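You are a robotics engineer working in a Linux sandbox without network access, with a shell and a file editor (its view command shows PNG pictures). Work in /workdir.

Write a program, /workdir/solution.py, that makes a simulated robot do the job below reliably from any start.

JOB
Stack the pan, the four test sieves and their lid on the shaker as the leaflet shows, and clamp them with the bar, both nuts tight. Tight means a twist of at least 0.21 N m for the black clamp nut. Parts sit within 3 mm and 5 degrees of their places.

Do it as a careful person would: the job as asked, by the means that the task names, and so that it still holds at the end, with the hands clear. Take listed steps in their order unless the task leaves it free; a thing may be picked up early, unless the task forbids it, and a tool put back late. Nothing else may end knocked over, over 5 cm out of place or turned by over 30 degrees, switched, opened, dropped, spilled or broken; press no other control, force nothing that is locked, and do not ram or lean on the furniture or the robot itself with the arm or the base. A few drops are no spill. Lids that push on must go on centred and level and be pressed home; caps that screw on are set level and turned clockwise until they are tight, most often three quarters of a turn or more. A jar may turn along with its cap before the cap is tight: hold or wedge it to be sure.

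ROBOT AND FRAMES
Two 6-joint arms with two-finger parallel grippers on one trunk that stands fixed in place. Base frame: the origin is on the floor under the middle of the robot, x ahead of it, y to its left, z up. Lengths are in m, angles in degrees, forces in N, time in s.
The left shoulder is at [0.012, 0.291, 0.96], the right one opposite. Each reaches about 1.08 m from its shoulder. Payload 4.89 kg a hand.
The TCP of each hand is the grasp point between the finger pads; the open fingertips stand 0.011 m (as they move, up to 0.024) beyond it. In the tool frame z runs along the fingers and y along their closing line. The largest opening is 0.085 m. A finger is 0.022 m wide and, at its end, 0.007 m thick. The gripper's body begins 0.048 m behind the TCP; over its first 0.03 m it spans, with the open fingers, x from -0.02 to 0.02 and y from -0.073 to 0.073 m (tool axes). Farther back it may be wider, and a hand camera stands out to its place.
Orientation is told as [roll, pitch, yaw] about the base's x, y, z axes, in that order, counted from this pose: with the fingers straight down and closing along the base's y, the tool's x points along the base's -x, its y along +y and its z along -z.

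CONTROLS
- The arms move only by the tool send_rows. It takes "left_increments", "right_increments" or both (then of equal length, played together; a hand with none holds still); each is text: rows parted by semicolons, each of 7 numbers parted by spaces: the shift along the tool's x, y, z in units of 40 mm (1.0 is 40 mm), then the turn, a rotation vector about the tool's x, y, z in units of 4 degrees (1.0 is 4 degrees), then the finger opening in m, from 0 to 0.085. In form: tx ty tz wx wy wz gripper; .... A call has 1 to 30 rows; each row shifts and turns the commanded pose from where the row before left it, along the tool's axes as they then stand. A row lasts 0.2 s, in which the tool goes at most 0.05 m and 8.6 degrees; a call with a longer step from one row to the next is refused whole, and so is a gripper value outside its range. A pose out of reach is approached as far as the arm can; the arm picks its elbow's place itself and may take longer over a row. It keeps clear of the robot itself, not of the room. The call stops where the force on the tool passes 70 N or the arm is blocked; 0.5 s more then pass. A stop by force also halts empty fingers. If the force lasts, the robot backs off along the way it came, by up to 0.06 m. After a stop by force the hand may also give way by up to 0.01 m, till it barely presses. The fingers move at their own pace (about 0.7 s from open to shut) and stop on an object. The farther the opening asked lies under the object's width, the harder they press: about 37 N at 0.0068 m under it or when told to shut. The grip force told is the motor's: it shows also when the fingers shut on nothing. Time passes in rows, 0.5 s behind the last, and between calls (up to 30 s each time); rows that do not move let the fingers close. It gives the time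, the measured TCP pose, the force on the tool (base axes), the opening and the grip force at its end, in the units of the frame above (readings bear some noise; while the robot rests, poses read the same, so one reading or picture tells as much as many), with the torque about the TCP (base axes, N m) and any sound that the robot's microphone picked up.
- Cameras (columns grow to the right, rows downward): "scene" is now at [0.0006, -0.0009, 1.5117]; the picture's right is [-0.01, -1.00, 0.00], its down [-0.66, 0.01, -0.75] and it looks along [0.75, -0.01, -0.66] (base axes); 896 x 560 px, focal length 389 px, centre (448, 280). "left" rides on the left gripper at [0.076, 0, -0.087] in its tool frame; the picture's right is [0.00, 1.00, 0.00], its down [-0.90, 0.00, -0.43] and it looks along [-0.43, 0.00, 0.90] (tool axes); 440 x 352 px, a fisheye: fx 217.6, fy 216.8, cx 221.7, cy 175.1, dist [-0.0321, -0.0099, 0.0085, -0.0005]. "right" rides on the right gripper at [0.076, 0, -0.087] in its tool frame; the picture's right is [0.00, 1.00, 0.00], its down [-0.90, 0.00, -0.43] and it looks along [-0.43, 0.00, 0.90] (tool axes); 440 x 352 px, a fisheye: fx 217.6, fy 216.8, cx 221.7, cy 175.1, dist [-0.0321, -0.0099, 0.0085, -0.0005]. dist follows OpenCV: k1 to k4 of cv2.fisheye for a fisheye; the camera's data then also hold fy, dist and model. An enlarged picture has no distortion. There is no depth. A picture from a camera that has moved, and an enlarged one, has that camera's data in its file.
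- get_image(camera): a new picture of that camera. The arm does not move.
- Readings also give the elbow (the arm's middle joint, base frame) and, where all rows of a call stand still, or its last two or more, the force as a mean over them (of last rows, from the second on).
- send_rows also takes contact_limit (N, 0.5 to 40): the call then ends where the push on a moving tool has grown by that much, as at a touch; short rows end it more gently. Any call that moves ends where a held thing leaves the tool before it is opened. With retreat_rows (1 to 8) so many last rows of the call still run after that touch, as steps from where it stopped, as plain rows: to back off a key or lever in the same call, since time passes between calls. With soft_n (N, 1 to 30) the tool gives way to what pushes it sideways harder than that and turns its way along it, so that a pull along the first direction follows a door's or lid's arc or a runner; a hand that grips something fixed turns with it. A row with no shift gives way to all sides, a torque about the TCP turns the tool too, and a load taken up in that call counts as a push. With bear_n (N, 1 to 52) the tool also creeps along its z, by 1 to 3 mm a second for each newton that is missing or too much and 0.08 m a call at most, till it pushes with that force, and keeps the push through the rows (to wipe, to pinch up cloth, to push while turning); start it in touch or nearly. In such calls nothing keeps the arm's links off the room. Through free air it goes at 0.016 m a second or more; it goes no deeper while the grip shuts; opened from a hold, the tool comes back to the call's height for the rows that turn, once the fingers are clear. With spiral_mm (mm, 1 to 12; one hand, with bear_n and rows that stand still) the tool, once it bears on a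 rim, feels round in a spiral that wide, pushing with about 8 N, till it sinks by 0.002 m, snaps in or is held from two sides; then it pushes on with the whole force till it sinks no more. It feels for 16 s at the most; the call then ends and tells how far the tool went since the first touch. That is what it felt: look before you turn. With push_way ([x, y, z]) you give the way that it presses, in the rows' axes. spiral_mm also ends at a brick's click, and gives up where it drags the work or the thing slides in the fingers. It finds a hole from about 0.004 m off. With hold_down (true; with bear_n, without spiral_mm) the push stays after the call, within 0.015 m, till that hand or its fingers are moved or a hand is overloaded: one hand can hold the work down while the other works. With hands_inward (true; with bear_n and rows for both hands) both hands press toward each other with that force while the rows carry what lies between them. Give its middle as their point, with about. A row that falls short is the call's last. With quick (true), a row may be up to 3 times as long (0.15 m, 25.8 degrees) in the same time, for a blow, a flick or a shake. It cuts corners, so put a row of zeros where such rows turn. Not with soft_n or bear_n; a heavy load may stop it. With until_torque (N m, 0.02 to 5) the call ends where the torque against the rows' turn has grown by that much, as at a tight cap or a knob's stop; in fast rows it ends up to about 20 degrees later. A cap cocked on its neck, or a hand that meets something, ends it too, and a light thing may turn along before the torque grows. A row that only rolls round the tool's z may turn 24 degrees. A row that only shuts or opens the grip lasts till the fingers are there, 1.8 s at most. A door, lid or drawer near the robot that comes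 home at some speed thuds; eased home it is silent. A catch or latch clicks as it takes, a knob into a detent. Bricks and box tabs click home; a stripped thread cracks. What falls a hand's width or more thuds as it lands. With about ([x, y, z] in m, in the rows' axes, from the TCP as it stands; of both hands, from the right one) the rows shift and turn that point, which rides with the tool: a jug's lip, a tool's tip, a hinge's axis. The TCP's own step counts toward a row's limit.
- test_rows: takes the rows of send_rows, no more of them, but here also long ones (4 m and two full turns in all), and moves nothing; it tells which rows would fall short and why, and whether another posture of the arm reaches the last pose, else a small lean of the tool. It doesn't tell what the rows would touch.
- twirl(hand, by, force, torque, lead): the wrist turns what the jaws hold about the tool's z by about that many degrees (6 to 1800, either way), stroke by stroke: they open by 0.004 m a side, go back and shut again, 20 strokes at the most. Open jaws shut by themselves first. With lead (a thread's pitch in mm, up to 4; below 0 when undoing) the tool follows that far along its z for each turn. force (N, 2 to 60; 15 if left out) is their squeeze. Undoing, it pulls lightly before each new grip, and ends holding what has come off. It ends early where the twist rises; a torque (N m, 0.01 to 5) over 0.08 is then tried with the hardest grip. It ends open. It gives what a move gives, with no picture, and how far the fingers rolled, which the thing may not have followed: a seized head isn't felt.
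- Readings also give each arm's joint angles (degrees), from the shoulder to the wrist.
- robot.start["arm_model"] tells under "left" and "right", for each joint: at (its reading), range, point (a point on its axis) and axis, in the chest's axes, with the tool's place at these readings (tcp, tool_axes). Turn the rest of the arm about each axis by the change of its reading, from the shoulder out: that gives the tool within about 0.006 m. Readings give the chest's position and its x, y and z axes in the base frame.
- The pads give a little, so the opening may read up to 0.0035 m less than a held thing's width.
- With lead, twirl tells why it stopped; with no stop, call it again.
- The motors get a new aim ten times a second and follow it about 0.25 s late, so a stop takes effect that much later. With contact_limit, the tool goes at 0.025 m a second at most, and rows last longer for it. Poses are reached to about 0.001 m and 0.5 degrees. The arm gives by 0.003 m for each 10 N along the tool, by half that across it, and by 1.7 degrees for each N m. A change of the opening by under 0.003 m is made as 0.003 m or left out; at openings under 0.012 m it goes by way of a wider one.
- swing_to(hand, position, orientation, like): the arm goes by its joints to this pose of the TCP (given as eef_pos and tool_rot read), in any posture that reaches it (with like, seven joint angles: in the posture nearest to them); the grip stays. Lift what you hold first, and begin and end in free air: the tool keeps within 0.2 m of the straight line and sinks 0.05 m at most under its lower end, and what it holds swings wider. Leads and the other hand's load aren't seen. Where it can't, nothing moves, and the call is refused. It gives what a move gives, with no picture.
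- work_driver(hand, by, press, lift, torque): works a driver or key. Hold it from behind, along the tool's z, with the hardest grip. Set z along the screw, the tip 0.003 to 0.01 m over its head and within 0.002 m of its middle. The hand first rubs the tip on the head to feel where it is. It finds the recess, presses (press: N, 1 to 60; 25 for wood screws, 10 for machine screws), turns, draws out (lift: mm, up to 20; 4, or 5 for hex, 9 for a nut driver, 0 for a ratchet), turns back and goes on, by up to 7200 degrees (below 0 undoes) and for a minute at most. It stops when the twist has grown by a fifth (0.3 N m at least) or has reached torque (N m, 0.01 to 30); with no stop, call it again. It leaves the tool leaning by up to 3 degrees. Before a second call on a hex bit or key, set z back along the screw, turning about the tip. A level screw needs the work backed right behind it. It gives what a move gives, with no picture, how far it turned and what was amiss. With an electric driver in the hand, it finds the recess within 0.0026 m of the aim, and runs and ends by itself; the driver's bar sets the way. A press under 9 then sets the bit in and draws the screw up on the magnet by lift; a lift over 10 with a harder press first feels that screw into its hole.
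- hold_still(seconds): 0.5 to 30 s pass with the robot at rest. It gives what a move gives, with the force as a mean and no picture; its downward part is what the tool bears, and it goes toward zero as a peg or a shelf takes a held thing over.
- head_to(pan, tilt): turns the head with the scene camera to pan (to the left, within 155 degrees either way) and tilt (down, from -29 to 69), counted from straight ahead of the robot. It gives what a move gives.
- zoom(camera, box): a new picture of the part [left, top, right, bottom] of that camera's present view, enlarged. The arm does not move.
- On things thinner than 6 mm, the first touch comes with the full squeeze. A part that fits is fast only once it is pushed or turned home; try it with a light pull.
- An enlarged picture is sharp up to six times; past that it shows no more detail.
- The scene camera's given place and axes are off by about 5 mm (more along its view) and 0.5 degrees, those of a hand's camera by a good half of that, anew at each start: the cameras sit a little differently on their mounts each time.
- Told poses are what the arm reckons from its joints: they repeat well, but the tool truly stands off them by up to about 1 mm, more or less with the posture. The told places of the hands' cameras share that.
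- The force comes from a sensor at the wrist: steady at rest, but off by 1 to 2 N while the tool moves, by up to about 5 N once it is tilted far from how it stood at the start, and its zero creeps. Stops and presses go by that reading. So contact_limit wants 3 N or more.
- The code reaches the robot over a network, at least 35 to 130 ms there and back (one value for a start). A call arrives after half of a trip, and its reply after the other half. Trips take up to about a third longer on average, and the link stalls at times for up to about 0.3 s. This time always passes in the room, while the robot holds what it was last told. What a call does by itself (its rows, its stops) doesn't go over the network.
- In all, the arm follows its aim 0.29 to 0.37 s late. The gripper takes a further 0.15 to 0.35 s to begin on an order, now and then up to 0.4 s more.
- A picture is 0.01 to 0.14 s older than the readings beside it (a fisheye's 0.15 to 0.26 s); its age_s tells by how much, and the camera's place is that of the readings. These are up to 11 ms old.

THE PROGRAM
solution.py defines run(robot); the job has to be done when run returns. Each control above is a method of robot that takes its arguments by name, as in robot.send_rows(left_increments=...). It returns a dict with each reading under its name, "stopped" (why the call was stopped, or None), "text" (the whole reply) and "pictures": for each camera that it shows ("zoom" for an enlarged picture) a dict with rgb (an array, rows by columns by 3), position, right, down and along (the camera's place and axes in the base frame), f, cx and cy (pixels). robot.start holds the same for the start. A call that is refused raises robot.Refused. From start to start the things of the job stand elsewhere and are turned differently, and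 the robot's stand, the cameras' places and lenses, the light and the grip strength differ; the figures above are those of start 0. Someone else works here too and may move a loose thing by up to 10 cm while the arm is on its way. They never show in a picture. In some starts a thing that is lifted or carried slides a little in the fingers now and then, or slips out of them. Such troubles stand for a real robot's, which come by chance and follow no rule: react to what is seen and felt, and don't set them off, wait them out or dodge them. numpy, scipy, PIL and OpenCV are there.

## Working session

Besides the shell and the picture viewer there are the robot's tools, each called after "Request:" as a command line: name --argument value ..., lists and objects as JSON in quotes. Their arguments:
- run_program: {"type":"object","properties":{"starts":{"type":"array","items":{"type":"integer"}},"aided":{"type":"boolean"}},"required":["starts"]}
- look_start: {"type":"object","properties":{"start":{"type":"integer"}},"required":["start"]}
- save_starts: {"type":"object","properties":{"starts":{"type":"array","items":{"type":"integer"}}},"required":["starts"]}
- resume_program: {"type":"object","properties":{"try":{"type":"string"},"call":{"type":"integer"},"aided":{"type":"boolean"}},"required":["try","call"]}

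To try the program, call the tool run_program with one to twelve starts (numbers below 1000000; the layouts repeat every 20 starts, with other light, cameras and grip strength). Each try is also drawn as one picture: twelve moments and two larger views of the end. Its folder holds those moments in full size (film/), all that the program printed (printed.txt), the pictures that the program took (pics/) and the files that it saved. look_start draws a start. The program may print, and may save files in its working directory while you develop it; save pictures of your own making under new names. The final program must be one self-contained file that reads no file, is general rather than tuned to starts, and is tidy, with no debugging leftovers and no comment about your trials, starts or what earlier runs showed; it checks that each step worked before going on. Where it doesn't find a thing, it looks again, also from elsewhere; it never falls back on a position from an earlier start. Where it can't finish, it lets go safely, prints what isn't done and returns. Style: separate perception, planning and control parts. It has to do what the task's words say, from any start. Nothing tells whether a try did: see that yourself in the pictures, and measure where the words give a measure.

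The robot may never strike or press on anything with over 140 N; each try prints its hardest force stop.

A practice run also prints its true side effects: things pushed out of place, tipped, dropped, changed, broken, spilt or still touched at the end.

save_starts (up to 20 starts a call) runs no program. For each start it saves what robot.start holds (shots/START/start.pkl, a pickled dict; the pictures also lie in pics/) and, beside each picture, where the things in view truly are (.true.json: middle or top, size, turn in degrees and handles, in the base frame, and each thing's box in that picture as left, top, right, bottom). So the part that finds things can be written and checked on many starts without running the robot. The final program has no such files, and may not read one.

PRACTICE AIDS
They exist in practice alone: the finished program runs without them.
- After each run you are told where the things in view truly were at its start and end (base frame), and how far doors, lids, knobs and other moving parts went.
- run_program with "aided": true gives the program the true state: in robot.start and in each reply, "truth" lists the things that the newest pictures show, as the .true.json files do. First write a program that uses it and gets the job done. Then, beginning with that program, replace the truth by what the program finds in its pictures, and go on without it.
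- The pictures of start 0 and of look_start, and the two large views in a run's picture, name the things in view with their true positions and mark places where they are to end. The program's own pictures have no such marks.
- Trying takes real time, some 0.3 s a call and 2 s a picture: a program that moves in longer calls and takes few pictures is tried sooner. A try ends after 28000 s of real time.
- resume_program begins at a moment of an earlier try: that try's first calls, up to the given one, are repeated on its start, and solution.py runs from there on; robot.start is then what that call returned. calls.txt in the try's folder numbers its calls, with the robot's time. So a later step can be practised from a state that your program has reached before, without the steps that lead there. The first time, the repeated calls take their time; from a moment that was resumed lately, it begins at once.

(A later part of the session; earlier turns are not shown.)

```bash
cd /workdir && ls && ls runs | tail -20 && wc -l src/*
```

```text
dev
pics
runs
shots
solution.py
src
src_v1
src_v2
start0
tmp
016_start22
016_start23
016_start29
017_start30
018_start30
019_start31
019_start32
020_start31
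021_start31
022_start31
023_start33
023_start34
023_start35
023_start36
023_start37
023_start38
023_start39
023_start40
023_start44
023_start45
  160 src/a_model.py
  358 src/b_see.py
  264 src/c_plan.py
  209 src/d_act.py
  405 src/e_job.py
 1396 total
```

```bash
cd /workdir && cat src/a_model.py src/b_see.py
```

```text
"""Stack the pan, the sieves and the lid on the shaker and clamp them with the bar and two nuts."""

import itertools
from contextlib import contextmanager, suppress
from dataclasses import dataclass, field

import cv2
import numpy as np
from scipy import ndimage
from scipy.spatial.transform import Rotation

# ======================================================================================
# The things of the job and the robot (m, degrees, N)
# ======================================================================================

SIEVES = ("blue", "green", "yellow", "red")
STACK = ("pan",) + SIEVES + ("lid",)
NUTS = ("nut left", "nut right")
BENEATH = dict(zip(STACK[1:], STACK))

BENCH_HEIGHT = 0.74

RIM_OUTER, RIM_INNER, RIM_HEIGHT, FOOT_HEIGHT = 0.0525, 0.0499, 0.032, 0.007
SIEVE_BORE, SIEVE_DEPTH = 0.0492, 0.0229
LID_HEIGHT, LID_DISC, KNOB_RADIUS, KNOB_HEIGHT = 0.010, 0.003, 0.009, 0.024
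BAR_HALF, BAR_HEIGHT, BAR_HOLE, BAR_WINDOW = (0.019, 0.092), 0.010, 0.005, 0.012
REST_HALF, REST_HEIGHT = (0.026, 0.070), 0.013
NUT_RADIUS, NUT_BORE, NUT_HEIGHT, HUB_HEIGHT = 0.016, 0.0045, 0.017, 0.005
CHAMFER, THREAD_PITCH, THREAD_RUN = 0.001, 0.00125, 0.0075
TIGHT = 0.21

PLATE_HEIGHT, PLATE_HALF, PLATE_THICKNESS = 0.0525, (0.0616, 0.0916), 0.008
BODY_HALF = (0.078, 0.108)
RING_INNER, RING_OUTER, RING_HEIGHT, RING_FLOOR = 0.050, 0.055, 0.0053, 0.0015
ROD_OFFSET, ROD_RADIUS, ROD_LENGTH = 0.074, 0.004, 0.1653

SIDE = {"left": 1, "right": -1}
ARM_BASE = np.array([0.06, 0.42, 0.96])
UPPER_ARM, FOREARM, WRIST_ASIDE, WRIST_AHEAD, WRIST_TO_TCP = 0.425, 0.392, 0.134, 0.100, 0.242
FINGER_HALF_WIDTH, FULLY_OPEN = 0.011, 0.085
CAMERA_PLACE, CAMERA_AXIS = np.array([0.076, 0.0, -0.087]), np.array([-0.43, 0.0, 0.903])

X, Y, Z = np.eye(3)
FINGERS_DOWN = np.diag([-1.0, 1.0, -1.0])

# The leaflet's steps in their order: where the top face of each part rests, counted from the middle of the plate.
# A nut rests on the start of its thread.
SEATS = {name: (RING_FLOOR + RIM_HEIGHT + level * (RIM_HEIGHT - FOOT_HEIGHT)) * Z for level, name in enumerate(STACK[:-1])}
SEATS["lid"] = SEATS[SIEVES[-1]] + LID_DISC * Z
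SEATS["bar"] = SEATS["lid"] + BAR_HEIGHT * Z
SEATS.update({nut: SEATS["bar"] + (NUT_HEIGHT + THREAD_RUN) * Z + side * ROD_OFFSET * Y for nut, side in zip(NUTS, (1, -1))})
SEARCH_ORDER = ("bar", *SIEVES, "lid", "pan", *NUTS)


@dataclass(frozen=True)
class Kind:
    """How one kind of part is shaped and held."""

    half: tuple  # the plan is this rectangle, widened all round by radius
    radius: float
    height: float
    grip_points: tuple  # where the pads meet it, in its own frame
    grip_yaw: float
    grip_depth: float  # how far the fingertips may go under a grip point
    width: float  # between the pads
    opening: float  # of the fingers on their way to it
    most_tilt: int
    hover: float  # height over its seat from which it is lowered
    least_support: float  # that the edges in a picture give to its outline


WALL = (RIM_OUTER + SIEVE_BORE) / 2
RING = Kind((0, 0), RIM_OUTER, RIM_HEIGHT, ((0, WALL, -0.009), (0, -WALL, -0.009)), 0, 0.0095, 0.0032, 0.024, 30, 0.020, 0.5)
LID = Kind((0, 0), RIM_OUTER, LID_HEIGHT, ((0, 0, 0.012),), 0, 0.0095, 0.018, 0.045, 55, 0.020, 0.33)
BAR = Kind(BAR_HALF, 0, BAR_HEIGHT, ((0, 0, -0.005),), 90, 0.004, 0.038, 0.060, 30, 0.042, 0.42)
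NUT = Kind((0, 0), NUT_RADIUS, NUT_HEIGHT, ((0, 0, -0.006),), 0, 0.008, 0.032, 0.050, 35, 0.024, 0.45)


def kind_of(name):
    return {"lid": LID, "bar": BAR, "nut": NUT}.get(name.split()[0], RING)


class Trouble(Exception):
    """A step did not work."""


def turned(rotation_vector):
    return Rotation.from_rotvec(rotation_vector, degrees=True).as_matrix()


def turn_of(matrix):
    return Rotation.from_matrix(matrix).as_rotvec(degrees=True)


def unit(vectors):
    return vectors / np.maximum(np.linalg.norm(vectors, axis=-1, keepdims=True), 1e-12)


def spokes(count):
    """Level unit vectors all round."""
    angles = np.linspace(0, 2 * np.pi, count, endpoint=False)
    return np.column_stack([np.cos(angles), np.sin(angles), np.zeros(count)])


def wrapped(angle, period=360.0):
    return (angle + period / 2) % period - period / 2


def fingertip(opening):
    """How far the fingertips stand beyond the TCP."""
    return float(np.interp(opening, [0.003, 0.03, 0.05, 0.07, 0.085], [0.0242, 0.0237, 0.021, 0.0163, 0.011]))


@dataclass
class Pose:
    """A frame in the base frame. A part's frame lies in the middle of its top face, z up."""

    position: np.ndarray
    axes: np.ndarray = field(default_factory=lambda: np.eye(3))

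    def __matmul__(self, other):
        return Pose(self.outward(other.position), self.axes @ other.axes)

    def inverse(self):
        return Pose(-self.position @ self.axes, self.axes.T)

    def outward(self, points):
        return np.asarray(points) @ self.axes.T + self.position

    def inward(self, points):
        return (np.asarray(points) - self.position) @ self.axes

    def shifted(self, shift):
        return Pose(self.position + shift, self.axes)

    def turned_about(self, point, rotation_vector):
        matrix = turned(rotation_vector)
        return Pose(point + matrix @ (self.position - point), matrix @ self.axes)

    @property
    def yaw(self):
        return np.degrees(np.arctan2(-self.axes[0, 1], self.axes[1, 1]))

    @property
    def lean(self):
        return np.degrees(np.arccos(np.clip(self.axes[2, 2], -1, 1)))


def tool_axes(angles):
    """The tool's axes for [roll, pitch, yaw], one triple or many."""
    return Rotation.from_euler("xyz", angles, degrees=True).as_matrix() @ FINGERS_DOWN


def tool_angles(axes):
    return Rotation.from_matrix(axes @ FINGERS_DOWN).as_euler("xyz", degrees=True)


def tilted_tool(yaw, tilt):
    """Tool axes with a level closing line and the fingers tilted toward the direction yaw."""
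    return tool_axes([0.0, -tilt, yaw])


# ======================================================================================
# Perception
# ======================================================================================


class View:
    """A picture with its camera, and the hand that may stand in its way."""

    def __init__(self, picture, mount, bias, hand=None, opening=FULLY_OPEN):
        self.picture, self.hand, self.opening = picture, hand, opening
        self.rgb = cv2.GaussianBlur(np.float32(picture["rgb"]), (0, 0), 0.7)
        self.fisheye = picture.get("model") == "fisheye"
        if self.fisheye:
            rows, columns = np.indices(self.rgb.shape[:2])
            self.rgb[np.hypot(columns - picture["cx"], rows - picture["cy"]) > 1.02 * picture["f"]] = np.nan
        left, _, right = np.linalg.svd(np.column_stack([picture[k] for k in ("right", "down", "along")]))
        self.told = Pose(np.array(picture["position"]) + bias, left @ right)
        self.camera = self.told @ mount

    def project(self, points, camera=None):
        """Pixel places of points in the base frame."""
        x, y, z = np.moveaxis((camera or self.camera).inward(points), -1, 0)
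        lens = self.picture
        if self.fisheye:
            off_axis = np.maximum(np.hypot(x, y), 1e-9)
            angle = np.arctan2(off_axis, z)
            scale = angle * np.polyval([*lens["dist"][::-1], 1.0], angle**2) / off_axis
        else:
            scale = 1 / np.maximum(z, 1e-4)
        return np.stack([lens["cx"] + lens["f"] * x * scale, lens["cy"] + lens.get("fy", lens["f"]) * y * scale], -1) - 0.5

    def read(self, pixels):
        """Colours at pixel places (rows of them); NaN outside the picture."""
        return cv2.remap(self.rgb, np.float32(pixels), None, cv2.INTER_LINEAR, borderValue=(np.nan,) * 3)

    def hidden(self, points):
        """Which points the camera's own gripper covers."""
        covered = np.zeros(points.shape[:-1], bool)
        if self.hand is None:
            return covered
        eye, points = self.hand.inward(self.camera.position), self.hand.inward(points)
        gap, tip = self.opening / 2, fingertip(self.opening)
        for depth in (0.019, 0.012, 0.0, -0.012):
            share = (eye[0] - depth) / np.maximum(eye[0] - points[..., 0], 1e-6)
            y = np.abs(eye[1] + share * (points[..., 1] - eye[1]))
            z = eye[2] + share * (points[..., 2] - eye[2])
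            finger = (z < tip + 0.002) & (y > gap - 0.001) & (y < gap + 0.016) & (abs(depth) < 0.015)
            linkage = (z < tip - 0.036) & (y > gap - 0.004) & (y < gap + 0.02 + 1.3 * (tip - 0.036 - z))
            covered |= (share < 1) & (y < 0.078) & (finger | linkage | (z < -0.046))
        return covered


class Outline:
    """Edge points of a thing in its own frame. Each has the edge's direction, a direction across it and
    whether the picture grows brighter (1), darker (-1) or just differs (0) that way."""

    def __init__(self):
        self.table = np.zeros((0, 10))

    def add(self, points, along, across, sign, where=slice(None)):
        columns = np.broadcast_arrays(points, along, across)
        self.table = np.vstack([self.table, np.column_stack([*columns, np.full(len(points), sign)])[where]])

    def circle(self, middle, radius, sign, count, where=slice(None)):
        out = spokes(count)
        self.add(middle + radius * out, np.cross(Z, out), out, sign, where)

    def line(self, start, end, across, sign, count):
        self.add(np.linspace(start, end, count), unit(end - start), across, sign)

    def flanks(self, eye, foot, radius, length, sign, count):
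        """Both sides of an upright cylinder."""
        sight = (eye - foot) * [1, 1, 0]
        if np.linalg.norm(sight) > 3 * radius:
            share = radius / np.linalg.norm(sight)
            for side in (-1, 1):
                out = share * unit(sight) + side * np.sqrt(1 - share**2) * np.cross(Z, unit(sight))
                self.line(foot + radius * out, foot + radius * out + length * Z, out, sign, count)

    def seen_in(self, view, pose):
        """The points with their pixel places, the unit vectors across the edges there, and the signs."""
        points, along, across = self.table[:, :3], self.table[:, 3:6], self.table[:, 6:9]
        pixels = view.project(pose.outward(points))
        normal = unit((view.project(pose.outward(points + 1e-4 * along)) - pixels)[:, ::-1] * [1, -1])
        normal *= np.sign(np.sum((view.project(pose.outward(points + 1e-4 * across)) - pixels) * normal, 1))[:, None]
        keep = ~view.hidden(pose.outward(points)) & np.isfinite(view.read(pixels[None])[0, :, 0])
        return points[keep], pixels[keep], normal[keep], self.table[keep, 9]


def facing(eye, middle, radius, count):
    """How squarely the wall of an upright cylinder faces eye at each of count points round it (-1 to 1)."""
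    out = spokes(count)
    return np.sum(out * unit(eye - middle - radius * out), 1)


def rectangle_sides(half):
    """For each side of a rectangle: the way out, the side's middle and half of its run."""
    return [(s * out, s * out * a, along * b) for out, along, (a, b) in ((X, Y, half), (Y, X, half[::-1])) for s in (1, -1)]


def ring_outline(eye):
    outline = Outline()
    for radius in (RIM_OUTER, RIM_INNER):
        outline.circle(0 * Z, radius, 0, 120)
    outline.circle(-SIEVE_DEPTH * Z, SIEVE_BORE, 0, 120, facing(eye, -SIEVE_DEPTH * Z, SIEVE_BORE, 120) < -0.15)
    return outline


def lid_outline(eye):
    outline = Outline()
    outline.circle(0 * Z, RIM_OUTER, 0, 120)
    outline.circle(-LID_DISC * Z, RIM_OUTER, 0, 120, facing(eye, 0 * Z, RIM_OUTER, 120) > 0.3)
    outline.circle(0 * Z, KNOB_RADIUS, 1, 40, facing(eye, 0 * Z, KNOB_RADIUS, 40) > 0.05)
    outline.circle((KNOB_HEIGHT - CHAMFER) * Z, KNOB_RADIUS, 1, 40, facing(eye, KNOB_HEIGHT * Z, KNOB_RADIUS, 40) < -0.05)
    outline.flanks(eye, 0.003 * Z, KNOB_RADIUS, KNOB_HEIGHT - 0.006, 1, 10)
    return outline


def bar_outline(eye):
    outline = Outline()
    for out, middle, run in rectangle_sides(BAR_HALF):
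        outline.line(middle - 0.92 * run, middle + 0.92 * run, out, 0, int(np.linalg.norm(run) / 0.0015))
    for side in (1, -1):
        outline.circle(side * ROD_OFFSET * Y, BAR_HOLE, 0, 24)
    outline.circle(0 * Z, BAR_WINDOW, 0, 36)
    return outline


def nut_outline(eye):
    outline, low = Outline(), (HUB_HEIGHT + CHAMFER - NUT_HEIGHT) * Z
    near = facing(eye, 0 * Z, NUT_RADIUS, 60)
    outline.circle(-CHAMFER * Z, NUT_RADIUS, 1, 60, near < 0)
    outline.circle(low, NUT_RADIUS, 1, 60, near > 0.05)
    outline.circle(0 * Z, NUT_RADIUS - CHAMFER, 0, 60, near > 0)
    outline.circle(0 * Z, NUT_BORE, 0, 40)
    return outline


def shaker_outline(eye):
    """The empty shaker; its frame lies in the middle of the plate."""
    outline = Outline()
    for out, middle, run in rectangle_sides(PLATE_HALF):
        slope = (eye - middle) @ out / eye[2]
        if slope > -0.65:
            middle = middle - Z * PLATE_THICKNESS * (slope > 0)
            outline.line(middle - 0.9 * run, middle + 0.9 * run, out, 1, 30)
    near = facing(eye, RING_HEIGHT * Z, RING_INNER, 72)
    outline.circle(RING_HEIGHT * Z, RING_INNER, 1, 72, near < -0.24)
    outline.circle(RING_HEIGHT * Z, RING_OUTER, -1, 72, near > 0.24)
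    for side in (1, -1):
        outline.flanks(eye, side * ROD_OFFSET * Y + 0.05 * Z, ROD_RADIUS, ROD_LENGTH - 0.056, 1, 25)
    return outline


def rod_tips_outline(eye):
    """What stands of the rods over the bar, in the shaker's frame."""
    outline = Outline()
    for side in (1, -1):
        tip = side * ROD_OFFSET * Y + ROD_LENGTH * Z
        outline.circle(tip, ROD_RADIUS - CHAMFER, 0, 30)
        outline.circle(tip - CHAMFER * Z, ROD_RADIUS, 0, 30, facing(eye, tip, ROD_RADIUS, 30) < 0.05)
        outline.flanks(eye, tip - 0.015 * Z, ROD_RADIUS, 0.013, 0, 10)
    return outline


OUTLINES = {RING: ring_outline, LID: lid_outline, BAR: bar_outline, NUT: nut_outline}
PROFILE_STEP = 0.25


def edges_across(view, pixels, normal, signs, reach):
    """Two tables over the points and the offsets across them: where the nearest edge lies, and how clear it is."""
    steps = np.arange(-reach, reach + 0.01, PROFILE_STEP)
    line, along = pixels[:, None] + steps[:, None] * normal[:, None], normal[:, None, ::-1] * [1, -1]
    profiles = np.mean([view.read(line + aside * along) for aside in (-2, -1, 0, 1, 2)], 0)
    slopes = ndimage.gaussian_filter1d(profiles, 2, axis=1, order=1, mode="nearest") / PROFILE_STEP
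    change = np.where(signs[:, None] == 0, np.linalg.norm(slopes, axis=-1) / np.sqrt(3), signs[:, None] * slopes.mean(-1))
    strength = np.nan_to_num(change / (profiles.mean(-1) + 25))
    strength *= (strength > 0.008) & (strength == ndimage.maximum_filter1d(strength, 9, axis=1))
    nearest = ndimage.distance_transform_edt(strength == 0, (1e4, 1), return_distances=False, return_indices=True)[1]
    strength = np.take_along_axis(strength, nearest, 1)
    return steps[nearest], strength / (strength + 0.012)


def best_match(slopes, places, clarity, start, spread):
    """Slide points onto their nearest edges from many guesses round start; give the best state and its support.

    slopes tells how many pixels each point moves across its edge for each element of the state.
    """
    guesses = np.random.default_rng(0).normal(size=(int(20 + 700 * spread), len(start)))
    guesses[0] = 0
    states, rows = start + spread * guesses, np.arange(len(slopes))
    squares = (slopes[:, :, None] * slopes[:, None]).reshape(len(slopes), -1)
    for softness in (4, 3, 2, 1.5, 1, 1, 0.8, 0.8, 0.8):
        moves = (states - start) @ slopes.T
        columns = np.clip(np.rint(moves / PROFILE_STEP).astype(int) + places.shape[1] // 2, 0, places.shape[1] - 1)
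        misses, weights = places[rows, columns] - moves, clarity[rows, columns]
        support = np.mean(weights * np.exp(-(misses**2) / 2), 1)
        weights = weights / (1 + (misses / softness) ** 2) ** 2
        stiffness = (weights @ squares).reshape(-1, len(start), len(start)) + 0.25 * np.eye(len(start))
        states = states + np.linalg.solve(stiffness, ((weights * misses) @ slopes - 0.25 * states)[..., None])[..., 0]
    best = np.argmax(support - 0.008 * np.sum(states**2, 1))
    return states[best], support[best]


@dataclass
class Fit:
    pose: Pose
    mount: Pose
    support: float


def fit_outline(views, outline_from, pose, freedom, mount_freedom=(0,) * 6):
    """Move pose (and, if it is free, the camera's mount) till the outline lies on the pictures' edges.

    A freedom is how far each of three shifts and three turns may be expected to go.
    """
    mount = views[0].told.inverse() @ views[0].camera
    scale = np.array([*freedom, *mount_freedom], float)
    basis = np.diag(scale)[scale > 0]

    def placed(state):
        return [start @ Pose(step[:3], turned(step[3:])) for start, step in zip((pose, mount), (state @ basis).reshape(2, 6))]

    state, support = np.zeros(len(basis)), 0.0
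    for spread in (1.0, 0.3, 0.05):
        thing, camera = placed(state)
        nudged = [placed(state + nudge) for nudge in 0.01 * np.eye(len(state))]
        seen, slopes = [], []
        for view in views:
            view.camera = view.told @ camera
            points, pixels, normal, signs = outline_from(thing.inward(view.camera.position)).seen_in(view, thing)
            if len(points) >= 12:
                seen.append((view, pixels, normal, signs))
                moved = np.array([view.project(t.outward(points), view.told @ c) for t, c in nudged])
                slopes.append(np.sum((moved - pixels) * normal, 2).T / 0.01)
        if not seen:
            return Fit(pose, mount, 0.0)
        slopes = np.vstack(slopes)
        reach = int(5 + 2.5 * spread * np.linalg.norm(slopes, axis=1).max())
        places, clarity = (np.vstack(table) for table in zip(*(edges_across(*points, reach) for points in seen)))
        state, support = best_match(slopes, places, clarity, state, spread)
    return Fit(*placed(state), support)


def fit_part(view, kind, pose, shift, lean, rise=None):
    """A part that lies about shift, rise and lean off pose."""
    return fit_outline([view], OUTLINES[kind], pose, [shift, shift, rise or shift, lean, lean, 2 * (kind is BAR)])


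def fit_held_part(view, kind, pose):
    """A part between the fingers, where it may have slid and swung."""
    play = [0.0015, 0.005, 0.005, 9, 2, 2] if kind is BAR else [0.005, 0.0015, 0.005, 2, 9, 0]
    starts = pose, fit_outline([view], OUTLINES[kind], pose, play).pose
    still, slid = (fit_part(view, kind, start, 0.002, 2) for start in starts)
    return slid if slid.support > still.support + 0.02 else still


CELL = 0.0015
HUES = {"red": 3, "yellow": 47, "green": 135, "blue": 213}


def cues_of(name):
    """What tells a thing from above: (cue, weight, height over its top face, outline or points)."""

    def discs(*radii):
        return np.vstack([radius * spokes(36) for radius in radii])

    overhead = 10 * Z
    if name == "shaker":
        plate = Outline()
        for out, middle, run in rectangle_sides(PLATE_HALF):
            plate.line(middle - run, middle + run, out, 0, 60)
        plate.circle(0 * Z, RING_OUTER, 0, 120)
        body = plate.table[:240, :3] + 0.011 * plate.table[:240, 6:9]
        return [("edge", 0.6, 0, plate), ("dark", 0.6, 0, 0.9 * plate.table[:, :3]), ("dark", -0.6, -0.008, body)]
    kind = kind_of(name)
    if kind is BAR:
        face = np.array([(x, y, 0) for x in (-0.013, 0.013) for y in np.linspace(-0.085, 0.085, 30)])
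        return [("edge", 1.2, 0, bar_outline(overhead)), ("dark", -0.4, 0, face)]
    if kind is NUT:
        rim = Outline()
        rim.circle(0 * Z, NUT_RADIUS, 0, 60)
        return [("edge", 0.5, -0.001, rim), ("dark", 0.8, -0.006, discs(0.009, 0.014)), ("dark", -0.7, -0.006, discs(0.023))]
    knob = ("dark", 0.5 if kind is LID else -0.5, KNOB_HEIGHT / 2, discs(0.003, 0.0065))
    if kind is LID:
        rim = Outline()
        rim.circle(0 * Z, RIM_OUTER, 0, 120)
        return [("edge", 0.8, 0, rim), knob, ("dark", -0.7, 0, discs(0.024, 0.036)), ("colour", -1.0, 0, discs(0.046))]
    rim, wall = ring_outline(overhead), discs(WALL)
    if name == "pan":
        return [("edge", 1.1, 0, rim), knob, ("colour", -1.5, -0.013, wall)]
    return [("edge", 0.6, 0, rim), (name, 2.2, -0.013, wall), ("colour", -1.0, -0.013, wall)]


class Overhead:
    """Level planes of some views, redrawn as seen from above, to search for things in."""

    def __init__(self, views, middle, half):
        self.views, self.layers = views, {}
        x, y = np.meshgrid(*(m + np.arange(-h, h, CELL) for m, h in zip(middle, half)), indexing="ij")
        self.grid = np.dstack([x, y, 0 * x])

    def layer(self, height):
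        """Maps of the cues in the plane at height; they are zero where no view sees it."""
        height = round(height, 4)
        if height not in self.layers:
            points, rgb = self.grid + height * Z, np.full(self.grid.shape, np.nan, np.float32)
            for view in self.views:
                rgb = np.where(np.isnan(rgb) & ~view.hidden(points)[..., None], view.read(view.project(points)), rgb)
            logs = np.log(rgb + 12)
            logs -= np.nanmedian(logs[::4, ::4], (0, 1))
            red, green, blue = np.moveaxis(np.nan_to_num(logs), -1, 0)
            slope = np.nan_to_num(np.gradient(logs, axis=0) + 1j * np.gradient(logs, axis=1))
            tint = red + green * np.exp(2j * np.pi / 3) + blue * np.exp(-2j * np.pi / 3)
            cues = {
                "edge": np.mean(slope**2, -1) / (np.mean(np.abs(slope) ** 2, -1) + 0.025**2),
                "dark": np.clip((-np.maximum(np.maximum(red, green), blue) - 0.3) / 0.25, 0, 1),
                "colour": np.clip((np.abs(tint) - 0.22) / 0.25, 0, 1),
            }
            for name, hue in HUES.items():
                cues[name] = cues["colour"] * np.clip(3 - np.abs(wrapped(np.angle(tint, deg=True) - hue)) / 9, 0, 1)
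            self.layers[height] = cues
        return self.layers[height]

    def likeness(self, cues, height, yaw):
        """For each place: how much it looks like a thing with these cues that has its top face at height."""
        total = 0
        for cue, weight, rise, shape in cues:
            table = shape.table if cue == "edge" else shape
            cells = np.rint(table[:, :3] @ turned(yaw * Z).T / CELL).astype(int)[:, :2]
            values = ((table[:, 6] + 1j * table[:, 7]) * np.exp(1j * np.radians(yaw))) ** 2 if cue == "edge" else 1
            size = np.abs(cells).max()
            kernel = np.zeros((2 * size + 1,) * 2, complex)
            np.add.at(kernel, tuple((cells + size).T), values * weight / len(cells))
            for part in (np.real, np.imag)[: 1 + (cue == "edge")]:
                image = np.float32(part(self.layer(height + rise)[cue]))
                total = total + cv2.filter2D(image, -1, np.float32(part(kernel)), borderType=cv2.BORDER_CONSTANT)
        return total

    def find(self, name, height, taken=(), within=np.inf, favour=0.0):
        """The likeliest pose of a thing, outside the solids taken and within so far of the middle, and its likeness.

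        Close to the middle, the likeness is raised by favour.
        """
        from_middle = np.linalg.norm(self.grid - self.grid.mean((0, 1)), axis=-1)
        free = from_middle < within
        for solid in taken:
            free &= solid.distance(self.grid + solid.pose.position[2] * Z) > 0.004
        yaws = {"bar": np.arange(-90, 90, 3), "shaker": np.arange(-30, 31, 2)}.get(name, [0])
        cues, found = cues_of(name), []
        for yaw in yaws:
            scores = np.where(free, self.likeness(cues, height, yaw), -1)
            cell = np.unravel_index(scores.argmax(), scores.shape)
            found.append((Pose(self.grid[cell] + height * Z, turned(yaw * Z)), scores[cell], from_middle[cell]))
        pose, likeness, distance = max(found, key=lambda match: match[1])
        return pose, likeness + favour * (distance < 0.015)
```

```bash
cd /workdir && cat src/c_plan.py src/d_act.py
```

```text
# ======================================================================================
# Planning
# ======================================================================================


@dataclass
class Solid:
    """An obstacle: an upright prism under pose, with a rounded rectangle for its plan."""

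    pose: Pose
    half: tuple
    radius: float
    height: float
    handled: bool = False  # the fingers are meant to come close to it

    def distance(self, points):
        local = self.pose.inward(points)
        dx, dy = np.abs(local[..., 0]) - self.half[0], np.abs(local[..., 1]) - self.half[1]
        aside = np.hypot(np.maximum(dx, 0), np.maximum(dy, 0)) + np.minimum(np.maximum(dx, dy), 0) - self.radius
        above = np.abs(local[..., 2] + self.height / 2) - self.height / 2
        return np.hypot(np.maximum(aside, 0), np.maximum(above, 0)) + np.minimum(np.maximum(aside, above), 0)


def part_solids(name, pose, handled=False):
    kind = kind_of(name)
    solids = [Solid(pose, kind.half, kind.radius, kind.height, handled)]
    if kind is LID:
        solids.append(Solid(pose.shifted(KNOB_HEIGHT * Z), (0, 0), KNOB_RADIUS, KNOB_HEIGHT, handled))
    return solids


def fixed_solids(shaker, handled=False):
    """The bench, the shaker, and the back of the bench with the leaflet and the jars."""

    def at(x, y, z):
        return shaker @ Pose(np.array([x, y, z]))

    return [
        Solid(at(0.2, 0, -PLATE_HEIGHT), (0.55, 0.9), 0, 0.1, handled),
        Solid(at(0, 0, -PLATE_THICKNESS), BODY_HALF, 0, PLATE_HEIGHT),
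        Solid(at(0, 0, RING_HEIGHT), PLATE_HALF, 0, PLATE_HEIGHT, handled),
        Solid(at(0, ROD_OFFSET, ROD_LENGTH), (0, 0), ROD_RADIUS, ROD_LENGTH),
        Solid(at(0, -ROD_OFFSET, ROD_LENGTH), (0, 0), ROD_RADIUS, ROD_LENGTH),
        Solid(at(0.39, 0.31, 0.25), (0.2, 0.3), 0, 0.4),
        Solid(at(0.48, -0.3, 0.1), (0.2, 0.3), 0, 0.2),
    ]


def finger_balls(opening):
    gap, tip = opening / 2 + 0.007, fingertip(opening)
    return np.array([(x, y, tip - back, 0.008) for x in (-0.004, 0.004) for y in (-gap, gap) for back in (0.008, 0.026)])


def hand_balls(opening):
    """Balls (x, y, z, radius) in the tool frame that cover the gripper behind its fingers."""
    gap, tip = opening / 2, fingertip(opening)
    linkage = [(gap + 0.012, tip - 0.048, 0.015), (gap / 2 + 0.036, tip - 0.072, 0.016), (gap / 4 + 0.046, -0.08, 0.018)]
    balls = [(0, side * y, z, radius) for side in (-1, 1) for y, z, radius in linkage]
    balls += [(0, 0, -0.065, 0.024), (0.08, 0, -0.097, 0.027), (0.052, 0, -0.128, 0.025), (0, 0, -WRIST_TO_TCP, 0.058)]
    return np.array(balls + [(0, 0, z, 0.044) for z in (-0.105, -0.135, -0.165, -0.195)])


def load_balls(name, hold):
    """Balls in the tool frame that cover a held part."""
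    kind = kind_of(name)
    radius = min(kind.height / 2, 0.008)
    if kind is BAR:
        plan = np.array([(x, y, 0) for x in (-0.014, 0.014) for y in np.linspace(-0.087, 0.087, 15)])
    else:
        plan = np.vstack([spokes(20) * (kind.radius - radius), spokes(6) * kind.radius / 2.5])
    middles = np.vstack([plan - depth * Z for depth in {radius, kind.height - radius}])
    return np.column_stack([hold.outward(middles), np.full(len(middles), radius)])


def arm_posture(hand, positions, axes):
    """For tool poses: the span from shoulder to wrist, the last joint's angle, and points along the forearm."""
    side = SIDE[hand]
    base = ARM_BASE * [1, side, 1]
    pointing = axes[:, :, 2]
    wrist = positions - WRIST_TO_TCP * pointing - base
    bearing = np.arctan2(wrist[:, 1], wrist[:, 0])
    bearing += side * np.arcsin(np.minimum(1, WRIST_ASIDE / np.hypot(wrist[:, 0], wrist[:, 1])))
    ahead = np.column_stack([np.cos(bearing), np.sin(bearing), np.zeros(len(bearing))])
    left = np.cross(Z, ahead)
    link = unit(np.cross(pointing, left))
    inner_wrist = wrist - WRIST_AHEAD * link
    out, up = np.sum(inner_wrist * ahead, 1), inner_wrist[:, 2]
    span = np.hypot(out, up)
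    rise = np.arctan2(up, out) + np.arccos(np.clip((span**2 + UPPER_ARM**2 - FOREARM**2) / (2 * span * UPPER_ARM), -1, 1))
    elbow = UPPER_ARM * (np.cos(rise)[:, None] * ahead + np.sin(rise)[:, None] * Z)
    end = out[:, None] * ahead + up[:, None] * Z
    forearm = [inner_wrist, (inner_wrist + end) / 2] + [end + share * (elbow - end) for share in (0, 0.2, 0.4)]
    roll = np.degrees(np.arctan2(-np.sum(link * axes[:, :, 1], 1), -np.sum(link * axes[:, :, 0], 1)))
    return span, roll, np.stack(forearm, 1) + base


def strain(hand, positions, axes, solids, opening, load=None):
    """How awkward tool poses are: 0 with room to spare, infinite out of reach or in collision."""
    span, roll, forearm = arm_posture(hand, positions, axes)
    fingers = finger_balls(opening)
    balls = np.vstack([fingers, hand_balls(opening)] + ([] if load is None else [load]))
    middles = np.concatenate([positions[:, None] + np.einsum("nij,bj->nbi", axes, balls[:, :3]), forearm], 1)
    radii = np.concatenate([balls[:, 3], np.full(forearm.shape[1], 0.058)])
    room = np.full(len(positions), np.inf)
    for solid in solids:
        first = len(fingers) if solid.handled else 0
        room = np.minimum(room, np.min(solid.distance(middles[:, first:]) - radii[first:], 1))
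    cost = (np.maximum(span - 0.785, 0) / 0.015) ** 2 + (np.maximum(0.022 - room, 0) / 0.008) ** 2
    cost += (np.maximum(np.abs(roll) - 120, 0) / 50) ** 2
    return np.where((span < 0.8155) & (span > 0.25) & (np.abs(roll) < 169) & (room > 0.002), cost, np.inf)


def strain_of(hand, poses, solids, opening, load=None):
    return strain(hand, np.array([p.position for p in poses]), np.array([p.axes for p in poses]), solids, opening, load)


def grasp_in_part(kind, point, tilt):
    """The tool's pose in a part's frame when it holds the part at point."""
    axes = tilted_tool(kind.grip_yaw, tilt)
    slant = np.radians(abs(tilt))
    inset = (kind.grip_depth - (FINGER_HALF_WIDTH - 0.001) * np.sin(slant)) / np.cos(slant)
    return Pose(np.array(point) - axes[:, 2] * (fingertip(kind.width) - inset), axes)


def spun(pose, yaw):
    """The pose turned about its own upright axis to this yaw."""
    return Pose(pose.position, pose.axes @ turned((yaw - pose.yaw) * Z))


def turn_strains(hand, kind, pose, yaws, grasp, rise, solids):
    """The strain of holding a part at pose and rise over it, for each yaw of the part."""
    turns = turned(np.outer(yaws, Z))
    positions, axes = pose.position + turns @ grasp.position, turns @ grasp.axes
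    return np.maximum(*(strain(hand, positions + up * Z, axes, solids, kind.opening) for up in (0, rise)))


@dataclass
class Grip:
    """A way to take a part to its seat: the hand, its pose in the part's frame, and the part's yaw at both ends."""

    hand: str
    grasp: Pose
    pick_yaw: float
    seat_yaw: float
    cost: float


APPROACH = 0.045
YAW_STEP = 7.5
ALL_ROUND = np.arange(-180, 180, YAW_STEP)


def plan_grip(name, pose, seat, solids):
    """The easiest grip that serves both at the part's place and at its seat."""
    kind = kind_of(name)
    pick_yaws, seat_yaws = (wrapped(p.yaw + np.array([0, 180])) if kind is BAR else ALL_ROUND for p in (pose, seat))
    best = Grip("", pose, 0, 0, np.inf)
    tilts = sorted(range(-kind.most_tilt, kind.most_tilt + 1, 5), key=abs)
    for tilt, hand, point in itertools.product(tilts, SIDE, kind.grip_points):
        cost = (tilt / 15) ** 2
        if cost >= best.cost:
            break
        grasp = grasp_in_part(kind, point, tilt)
        picks = turn_strains(hand, kind, pose, pick_yaws, grasp, APPROACH, solids)
        if cost + picks.min() >= best.cost:
            continue
        seats = turn_strains(hand, kind, seat, seat_yaws, grasp, kind.hover, solids)
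        costs = cost + picks[:, None] + seats + (wrapped(pick_yaws[:, None] - seat_yaws) / 120) ** 2
        pick, place = np.unravel_index(costs.argmin(), costs.shape)
        if costs[pick, place] < best.cost:
            best = Grip(hand, grasp, pick_yaws[pick], seat_yaws[place], costs[pick, place])
    if not np.isfinite(best.cost):
        raise Trouble(f"no hand can take the {name} to its place")
    return best


@dataclass
class Strokes:
    """A way to turn a nut: the hand, its pose in the nut's frame, the middle yaw and half of the longest stroke."""

    hand: str
    grasp: Pose
    middle: float
    half: float
    cost: float


def plan_strokes(nut, solids):
    """The easiest way to turn a nut in long strokes."""
    options = []
    for hand, tilt in itertools.product(SIDE, range(-NUT.most_tilt, NUT.most_tilt + 1, 5)):
        grasp = grasp_in_part(NUT, NUT.grip_points[0], tilt)
        strains = turn_strains(hand, NUT, nut, ALL_ROUND, grasp, 0.012, solids)
        for steps in range(3, 12):
            worst = ndimage.maximum_filter1d(strains, 2 * steps + 1, mode="wrap")
            cost = worst.min() + (tilt / 15) ** 2 + 30 / steps
            options.append(Strokes(hand, grasp, ALL_ROUND[worst.argmin()], steps * YAW_STEP, cost))
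    best = min(options, key=lambda option: option.cost)
    if not np.isfinite(best.cost):
        raise Trouble("no hand can turn the nut")
    return best


def unwound_angles(hand, pose):
    """A tool pose's [roll, pitch, yaw], with the yaw counted as the last joint winds."""
    angles = tool_angles(pose.axes)
    offset = pose.position - ARM_BASE * [1, SIDE[hand], 1]
    expected = np.degrees(np.arctan2(offset[1], offset[0])) + arm_posture(hand, pose.position[None], pose.axes[None])[1][0]
    angles[2] = expected + wrapped(angles[2] - expected)
    return angles


def sampled(corners, step, turn):
    """Points (x, y, z, roll, pitch, yaw) along straight legs through corners, without the first corner."""
    legs = []
    for start, end in zip(corners, corners[1:]):
        count = max(np.linalg.norm(end[:3] - start[:3]) / step, np.abs(end[3:] - start[3:]).sum() / turn, 1)
        legs.append(np.linspace(start, end, int(np.ceil(count)) + 1)[1:])
    return np.vstack(legs)


def plan_route(hand, start, goal, solids, opening, load=None):
    """Corners of a short, clear way between two tool poses; it rises or draws back near its ends as needed."""
    first, last = (np.concatenate([p.position, unwound_angles(hand, p)]) for p in (start, goal))
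    detours = [np.array([-back, 0, up, 0, 0, 0]) for back in (0, 0.06, 0.13, 0.22) for up in (0, 0.03, 0.07, 0.13, 0.22)]
    routes = [np.array([first, first + a, last + b, last]) for a in detours for b in detours]
    lengths = [np.linalg.norm(np.diff(route[:, :3], axis=0), axis=1).sum() for route in routes]
    ends = strain_of(hand, [start, goal], solids, opening, load)
    allowed = np.max(ends[np.isfinite(ends)], initial=0)
    best, best_cost = None, np.inf
    for index in np.argsort(lengths):
        if lengths[index] >= best_cost:
            break
        points = sampled(routes[index], 0.01, 6)
        points = points[np.linalg.norm(points[:, :3] - first[:3], axis=1) > (0 if np.isfinite(ends[0]) else 0.025)]
        costs = strain(hand, points[:, :3], tool_axes(points[:, 3:]), solids, opening, load) if len(points) else np.zeros(1)
        cost = lengths[index] + 0.002 * costs.sum() + 0.1 * max(costs.max() - allowed, 0)
        if cost < best_cost:
            best, best_cost = routes[index], cost
    if best is None:
        raise Trouble(f"no clear way for the {hand} hand")
    return best


def viewpoint(hand, target, yaw, tilt, distance, solids):
    """A tool pose from which the camera looks at target, drawn toward the shoulder as far as the reach needs."""
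    axes = tilted_tool(yaw, tilt)
    ideal = Pose(target - axes @ (CAMERA_PLACE + distance * CAMERA_AXIS), axes)
    inward = unit((ARM_BASE * [1, SIDE[hand], 1] - ideal.position) * [1, 1, 0])
    shifts = [back * inward + up * Z for back in np.arange(0, 0.16, 0.015) for up in (0, 0.03, 0.06)]
    costs = strain_of(hand, [ideal.shifted(shift) for shift in shifts], solids, FULLY_OPEN)
    costs += np.linalg.norm(shifts, axis=1) / 0.03
    if not np.isfinite(costs.min()):
        raise Trouble(f"the {hand} hand cannot get a view")
    return ideal.shifted(shifts[costs.argmin()])


def lookout(target, solids):
    """The hand, and its pose, for a look at target from above."""
    hand = "left" if target[1] > 0 else "right"
    ahead = target - ARM_BASE * [1, SIDE[hand], 1]
    return hand, viewpoint(hand, target, np.degrees(np.arctan2(ahead[1], ahead[0])), 5, 0.3, solids)


# ======================================================================================
# Control
# ======================================================================================

FEELING_ROUND = np.vstack([np.zeros((2, 3)), 0.0015 * spokes(6), 0.003 * spokes(8)])


class Camera:
    """A camera, with the corrections that calibration has found for it."""

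    def __init__(self, robot, name):
        self.robot, self.name = robot, name
        self.mount, self.bias = Pose(np.zeros(3)), np.zeros(3)
        self.last_whole = robot.start["pictures"][name]

    def view_of(self, picture):
        return View(picture, self.mount, self.bias)

    def wide(self):
        self.last_whole = self.robot.get_image(camera=self.name)["pictures"][self.name]
        return self.view_of(self.last_whole)

    def expected(self):
        """The whole view as the camera stands now, without a new picture."""
        return self.view_of(self.last_whole)

    def enlarged(self, points):
        """A close view that holds these points."""
        whole = self.expected()
        size = np.array(whole.rgb.shape[1::-1])
        pixels = whole.project(points)
        low, high = np.clip(pixels.min(0), 0, size - 24), np.clip(pixels.max(0), 0, size)
        box = [int(v) for v in (*low, *np.maximum(high + 1, low + 24).clip(0, size))]
        return self.view_of(self.robot.zoom(camera=self.name, box=box)["pictures"]["zoom"])


class Arm(Camera):
    """One arm with its gripper and its camera."""

    def __init__(self, robot, name):
        super().__init__(robot, name)
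        self.reply, self.opening = robot.start, FULLY_OPEN
        self.aim = self.pose
        self.camera_in_tool = self.pose.inverse() @ super().view_of(self.last_whole).told

    def reading(self, what):
        return np.array(self.reply[f"{self.name}_{what}"], float)

    @property
    def pose(self):
        return Pose(self.reading("eef_pos") + self.bias, tool_axes(self.reading("tool_rot")))

    @property
    def width(self):
        return float(self.reading("width"))

    def view_of(self, picture):
        return View(picture, self.mount, self.bias, self.pose, self.width)

    def expected(self):
        view = super().expected()
        view.camera = self.pose @ self.camera_in_tool @ self.mount
        return view

    def rebase(self, shift):
        """Count this arm's readings from a frame that is shifted by so much."""
        self.bias, self.aim = self.bias + shift, self.aim.shifted(shift)

    def follow(self, poses, **options):
        """Send the tool through poses, a row each; tell why it was stopped, if it was."""
        for first in range(0, len(poses), 30):
            rows = []
            for pose in poses[first : first + 30]:
                step, self.aim = self.aim.inverse() @ pose, pose
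                rows.append(" ".join(f"{v:.5f}" for v in (*step.position / 0.04, *turn_of(step.axes) / 4, self.opening)))
            self.reply = self.robot.send_rows(**{f"{self.name}_increments": ";".join(rows)}, **options)
            if self.reply["stopped"]:
                self.aim = self.pose
                return self.reply["stopped"]
        return None

    def straight(self, goal, step=0.02, turn=4.0, rest=1, **options):
        """Go to goal in a straight line, and stand there for rest rows."""
        start = self.aim
        shift, twist = goal.position - start.position, turn_of(goal.axes @ start.axes.T)

        def on_line(share):
            return Pose(start.position + share * shift, turned(share * twist) @ start.axes)

        count = int(np.ceil(max(np.linalg.norm(shift) / step, np.linalg.norm(twist) / turn, 1)))
        stopped = self.follow([on_line(k / count) for k in range(1, count + 1)] + [goal] * rest, **options)
        if stopped and "on the row's line" in self.reply["text"]:
            self.aim = on_line(np.clip((self.pose.position - start.position) @ shift / max(shift @ shift, 1e-9), 0, 1))
        return stopped

    def travel(self, goal, solids, load=None):
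        """Go to goal round the obstacles."""
        corners = plan_route(self.name, self.aim, goal, solids, max(self.opening, self.width), load)
        points = sampled(corners, *((0.035, 8) if load is None else (0.025, 6)))
        stopped = self.follow([Pose(point[:3], tool_axes(point[3:])) for point in points] + [goal] * 2)
        self.trim_aim()
        if stopped or np.linalg.norm(self.pose.position - goal.position) > 0.015:
            raise Trouble(f"the {self.name} hand did not get there: {stopped or 'out of reach'}")

    def trim_aim(self):
        """In free air the tool stands within its resolution of the commanded pose."""
        pose = self.pose
        shift = np.clip(self.aim.position - pose.position, -0.0007, 0.0007)
        twist = np.clip(turn_of(self.aim.axes @ pose.axes.T), -0.35, 0.35)
        self.aim = Pose(pose.position + shift, turned(twist) @ pose.axes)

    def set_opening(self, opening):
        wider, self.opening = opening > self.opening, opening
        self.follow([self.aim])
        if wider:
            self.trim_aim()

    def rise(self, height, rest=1):
        return self.straight(self.aim.shifted(height * Z), step=0.012, rest=rest)

    def work_down(self):
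        """Press lightly and circle, so that what is held slips off any small ledge that bears it."""
        start = self.aim
        return self.follow([start.shifted(0.8 * offset - 0.002 * Z) for offset in (*FEELING_ROUND, 0 * Z, 0 * Z)] + [start])

    def holds(self, kind):
        return self.opening == 0 and abs(self.width - kind.width) < min(0.004, 0.7 * kind.width)

    def close_view(self, name, pose):
        """An enlarged view of a part."""
        kind = kind_of(name)
        edge = spokes(16) * (kind.radius + 0.012) + np.sign(spokes(16).round(6)) * (*kind.half, 0)
        return self.enlarged(pose.outward(np.vstack([edge, edge - kind.height * Z])))


class Spanner:
    """A hand that turns a nut on its rod, stroke by stroke. Angles count clockwise."""

    OPEN, LIGHT_GRIP, HARD_GRIP = 0.042, 0.028, 0.0
    FIRM = 1.25 * TIGHT

    def __init__(self, arm, nut, strokes):
        self.arm, self.centre, self.strokes, self.angle = arm, nut.position.copy(), strokes, 0.0

    def pose_at(self, angle):
        return Pose(self.centre, turned((self.strokes.middle - angle) * Z)) @ self.strokes.grasp

    @property
    def twist(self):
        """The torque about the rod, against a clockwise turn, as the sensor reads it."""
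        lever = self.arm.pose.position - self.centre
        return (self.arm.reading("torque") + np.cross(lever, self.arm.reading("force")))[2]

    def swing(self, angle, speed=8.0):
        """Move the hand round the rod to angle, by speed degrees a row."""
        angles = np.linspace(self.angle, angle, int(np.ceil(abs(angle - self.angle) / speed)) + 1)
        stopped = self.arm.follow([self.pose_at(a) for a in (*angles[1:], angle)])
        self.angle = angle
        if stopped:
            raise Trouble(f"the hand at the nut was stopped: {stopped}")

    def take(self, opening):
        self.arm.trim_aim()
        self.arm.set_opening(opening)
        if abs(self.arm.width - NUT.width) > 0.003:
            raise Trouble("the fingers missed the nut")
        self.recentre()

    def recentre(self):
        """The nut draws the hand along the closing line, and so tells where its axis lies."""
        across = unit(self.arm.pose.axes[:, 1] * [1, 1, 0])
        self.centre += across * (across @ (self.arm.pose.position - self.centre))

    def run_down(self, length):
        """Screw the nut down its thread by length."""
        degrees = 360 * length / THREAD_PITCH
        count = int(np.ceil(degrees / (2 * self.strokes.half)))
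        for _ in range(count):
            self.swing(-degrees / count / 2)
            self.take(self.LIGHT_GRIP)
            self.swing(degrees / count / 2)
            self.recentre()
            self.arm.set_opening(self.OPEN)
            self.centre[2] -= length / count

    def hard_stroke(self):
        """One stroke with the hardest grip; give the twist that the nut stood at its end.

        On a fast nut the pads ride over the facets, so the twist comes in waves; the empty hand gives the zero.
        """
        half = self.strokes.half
        self.swing(-half)
        zero_before = self.twist
        self.take(self.HARD_GRIP)
        angles, twists = half - 7.5 * np.arange(5, -1, -1), []
        for angle in angles:
            self.swing(angle, speed=2.5 if twists else 8.0)
            twists.append(self.twist)
        self.arm.set_opening(self.OPEN)
        return np.sort(twists - np.interp(angles, (-half, half), (zero_before, self.twist)))[-2]

    def tighten(self):
        """Turn on till the nut has stood firm in two strokes running; give the twist that it stood in both."""
        twists = [0.0]
        while min(twists[-2:]) < self.FIRM and len(twists) <= 10:
            twists.append(self.hard_stroke())
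        return min(twists[-2:])
```

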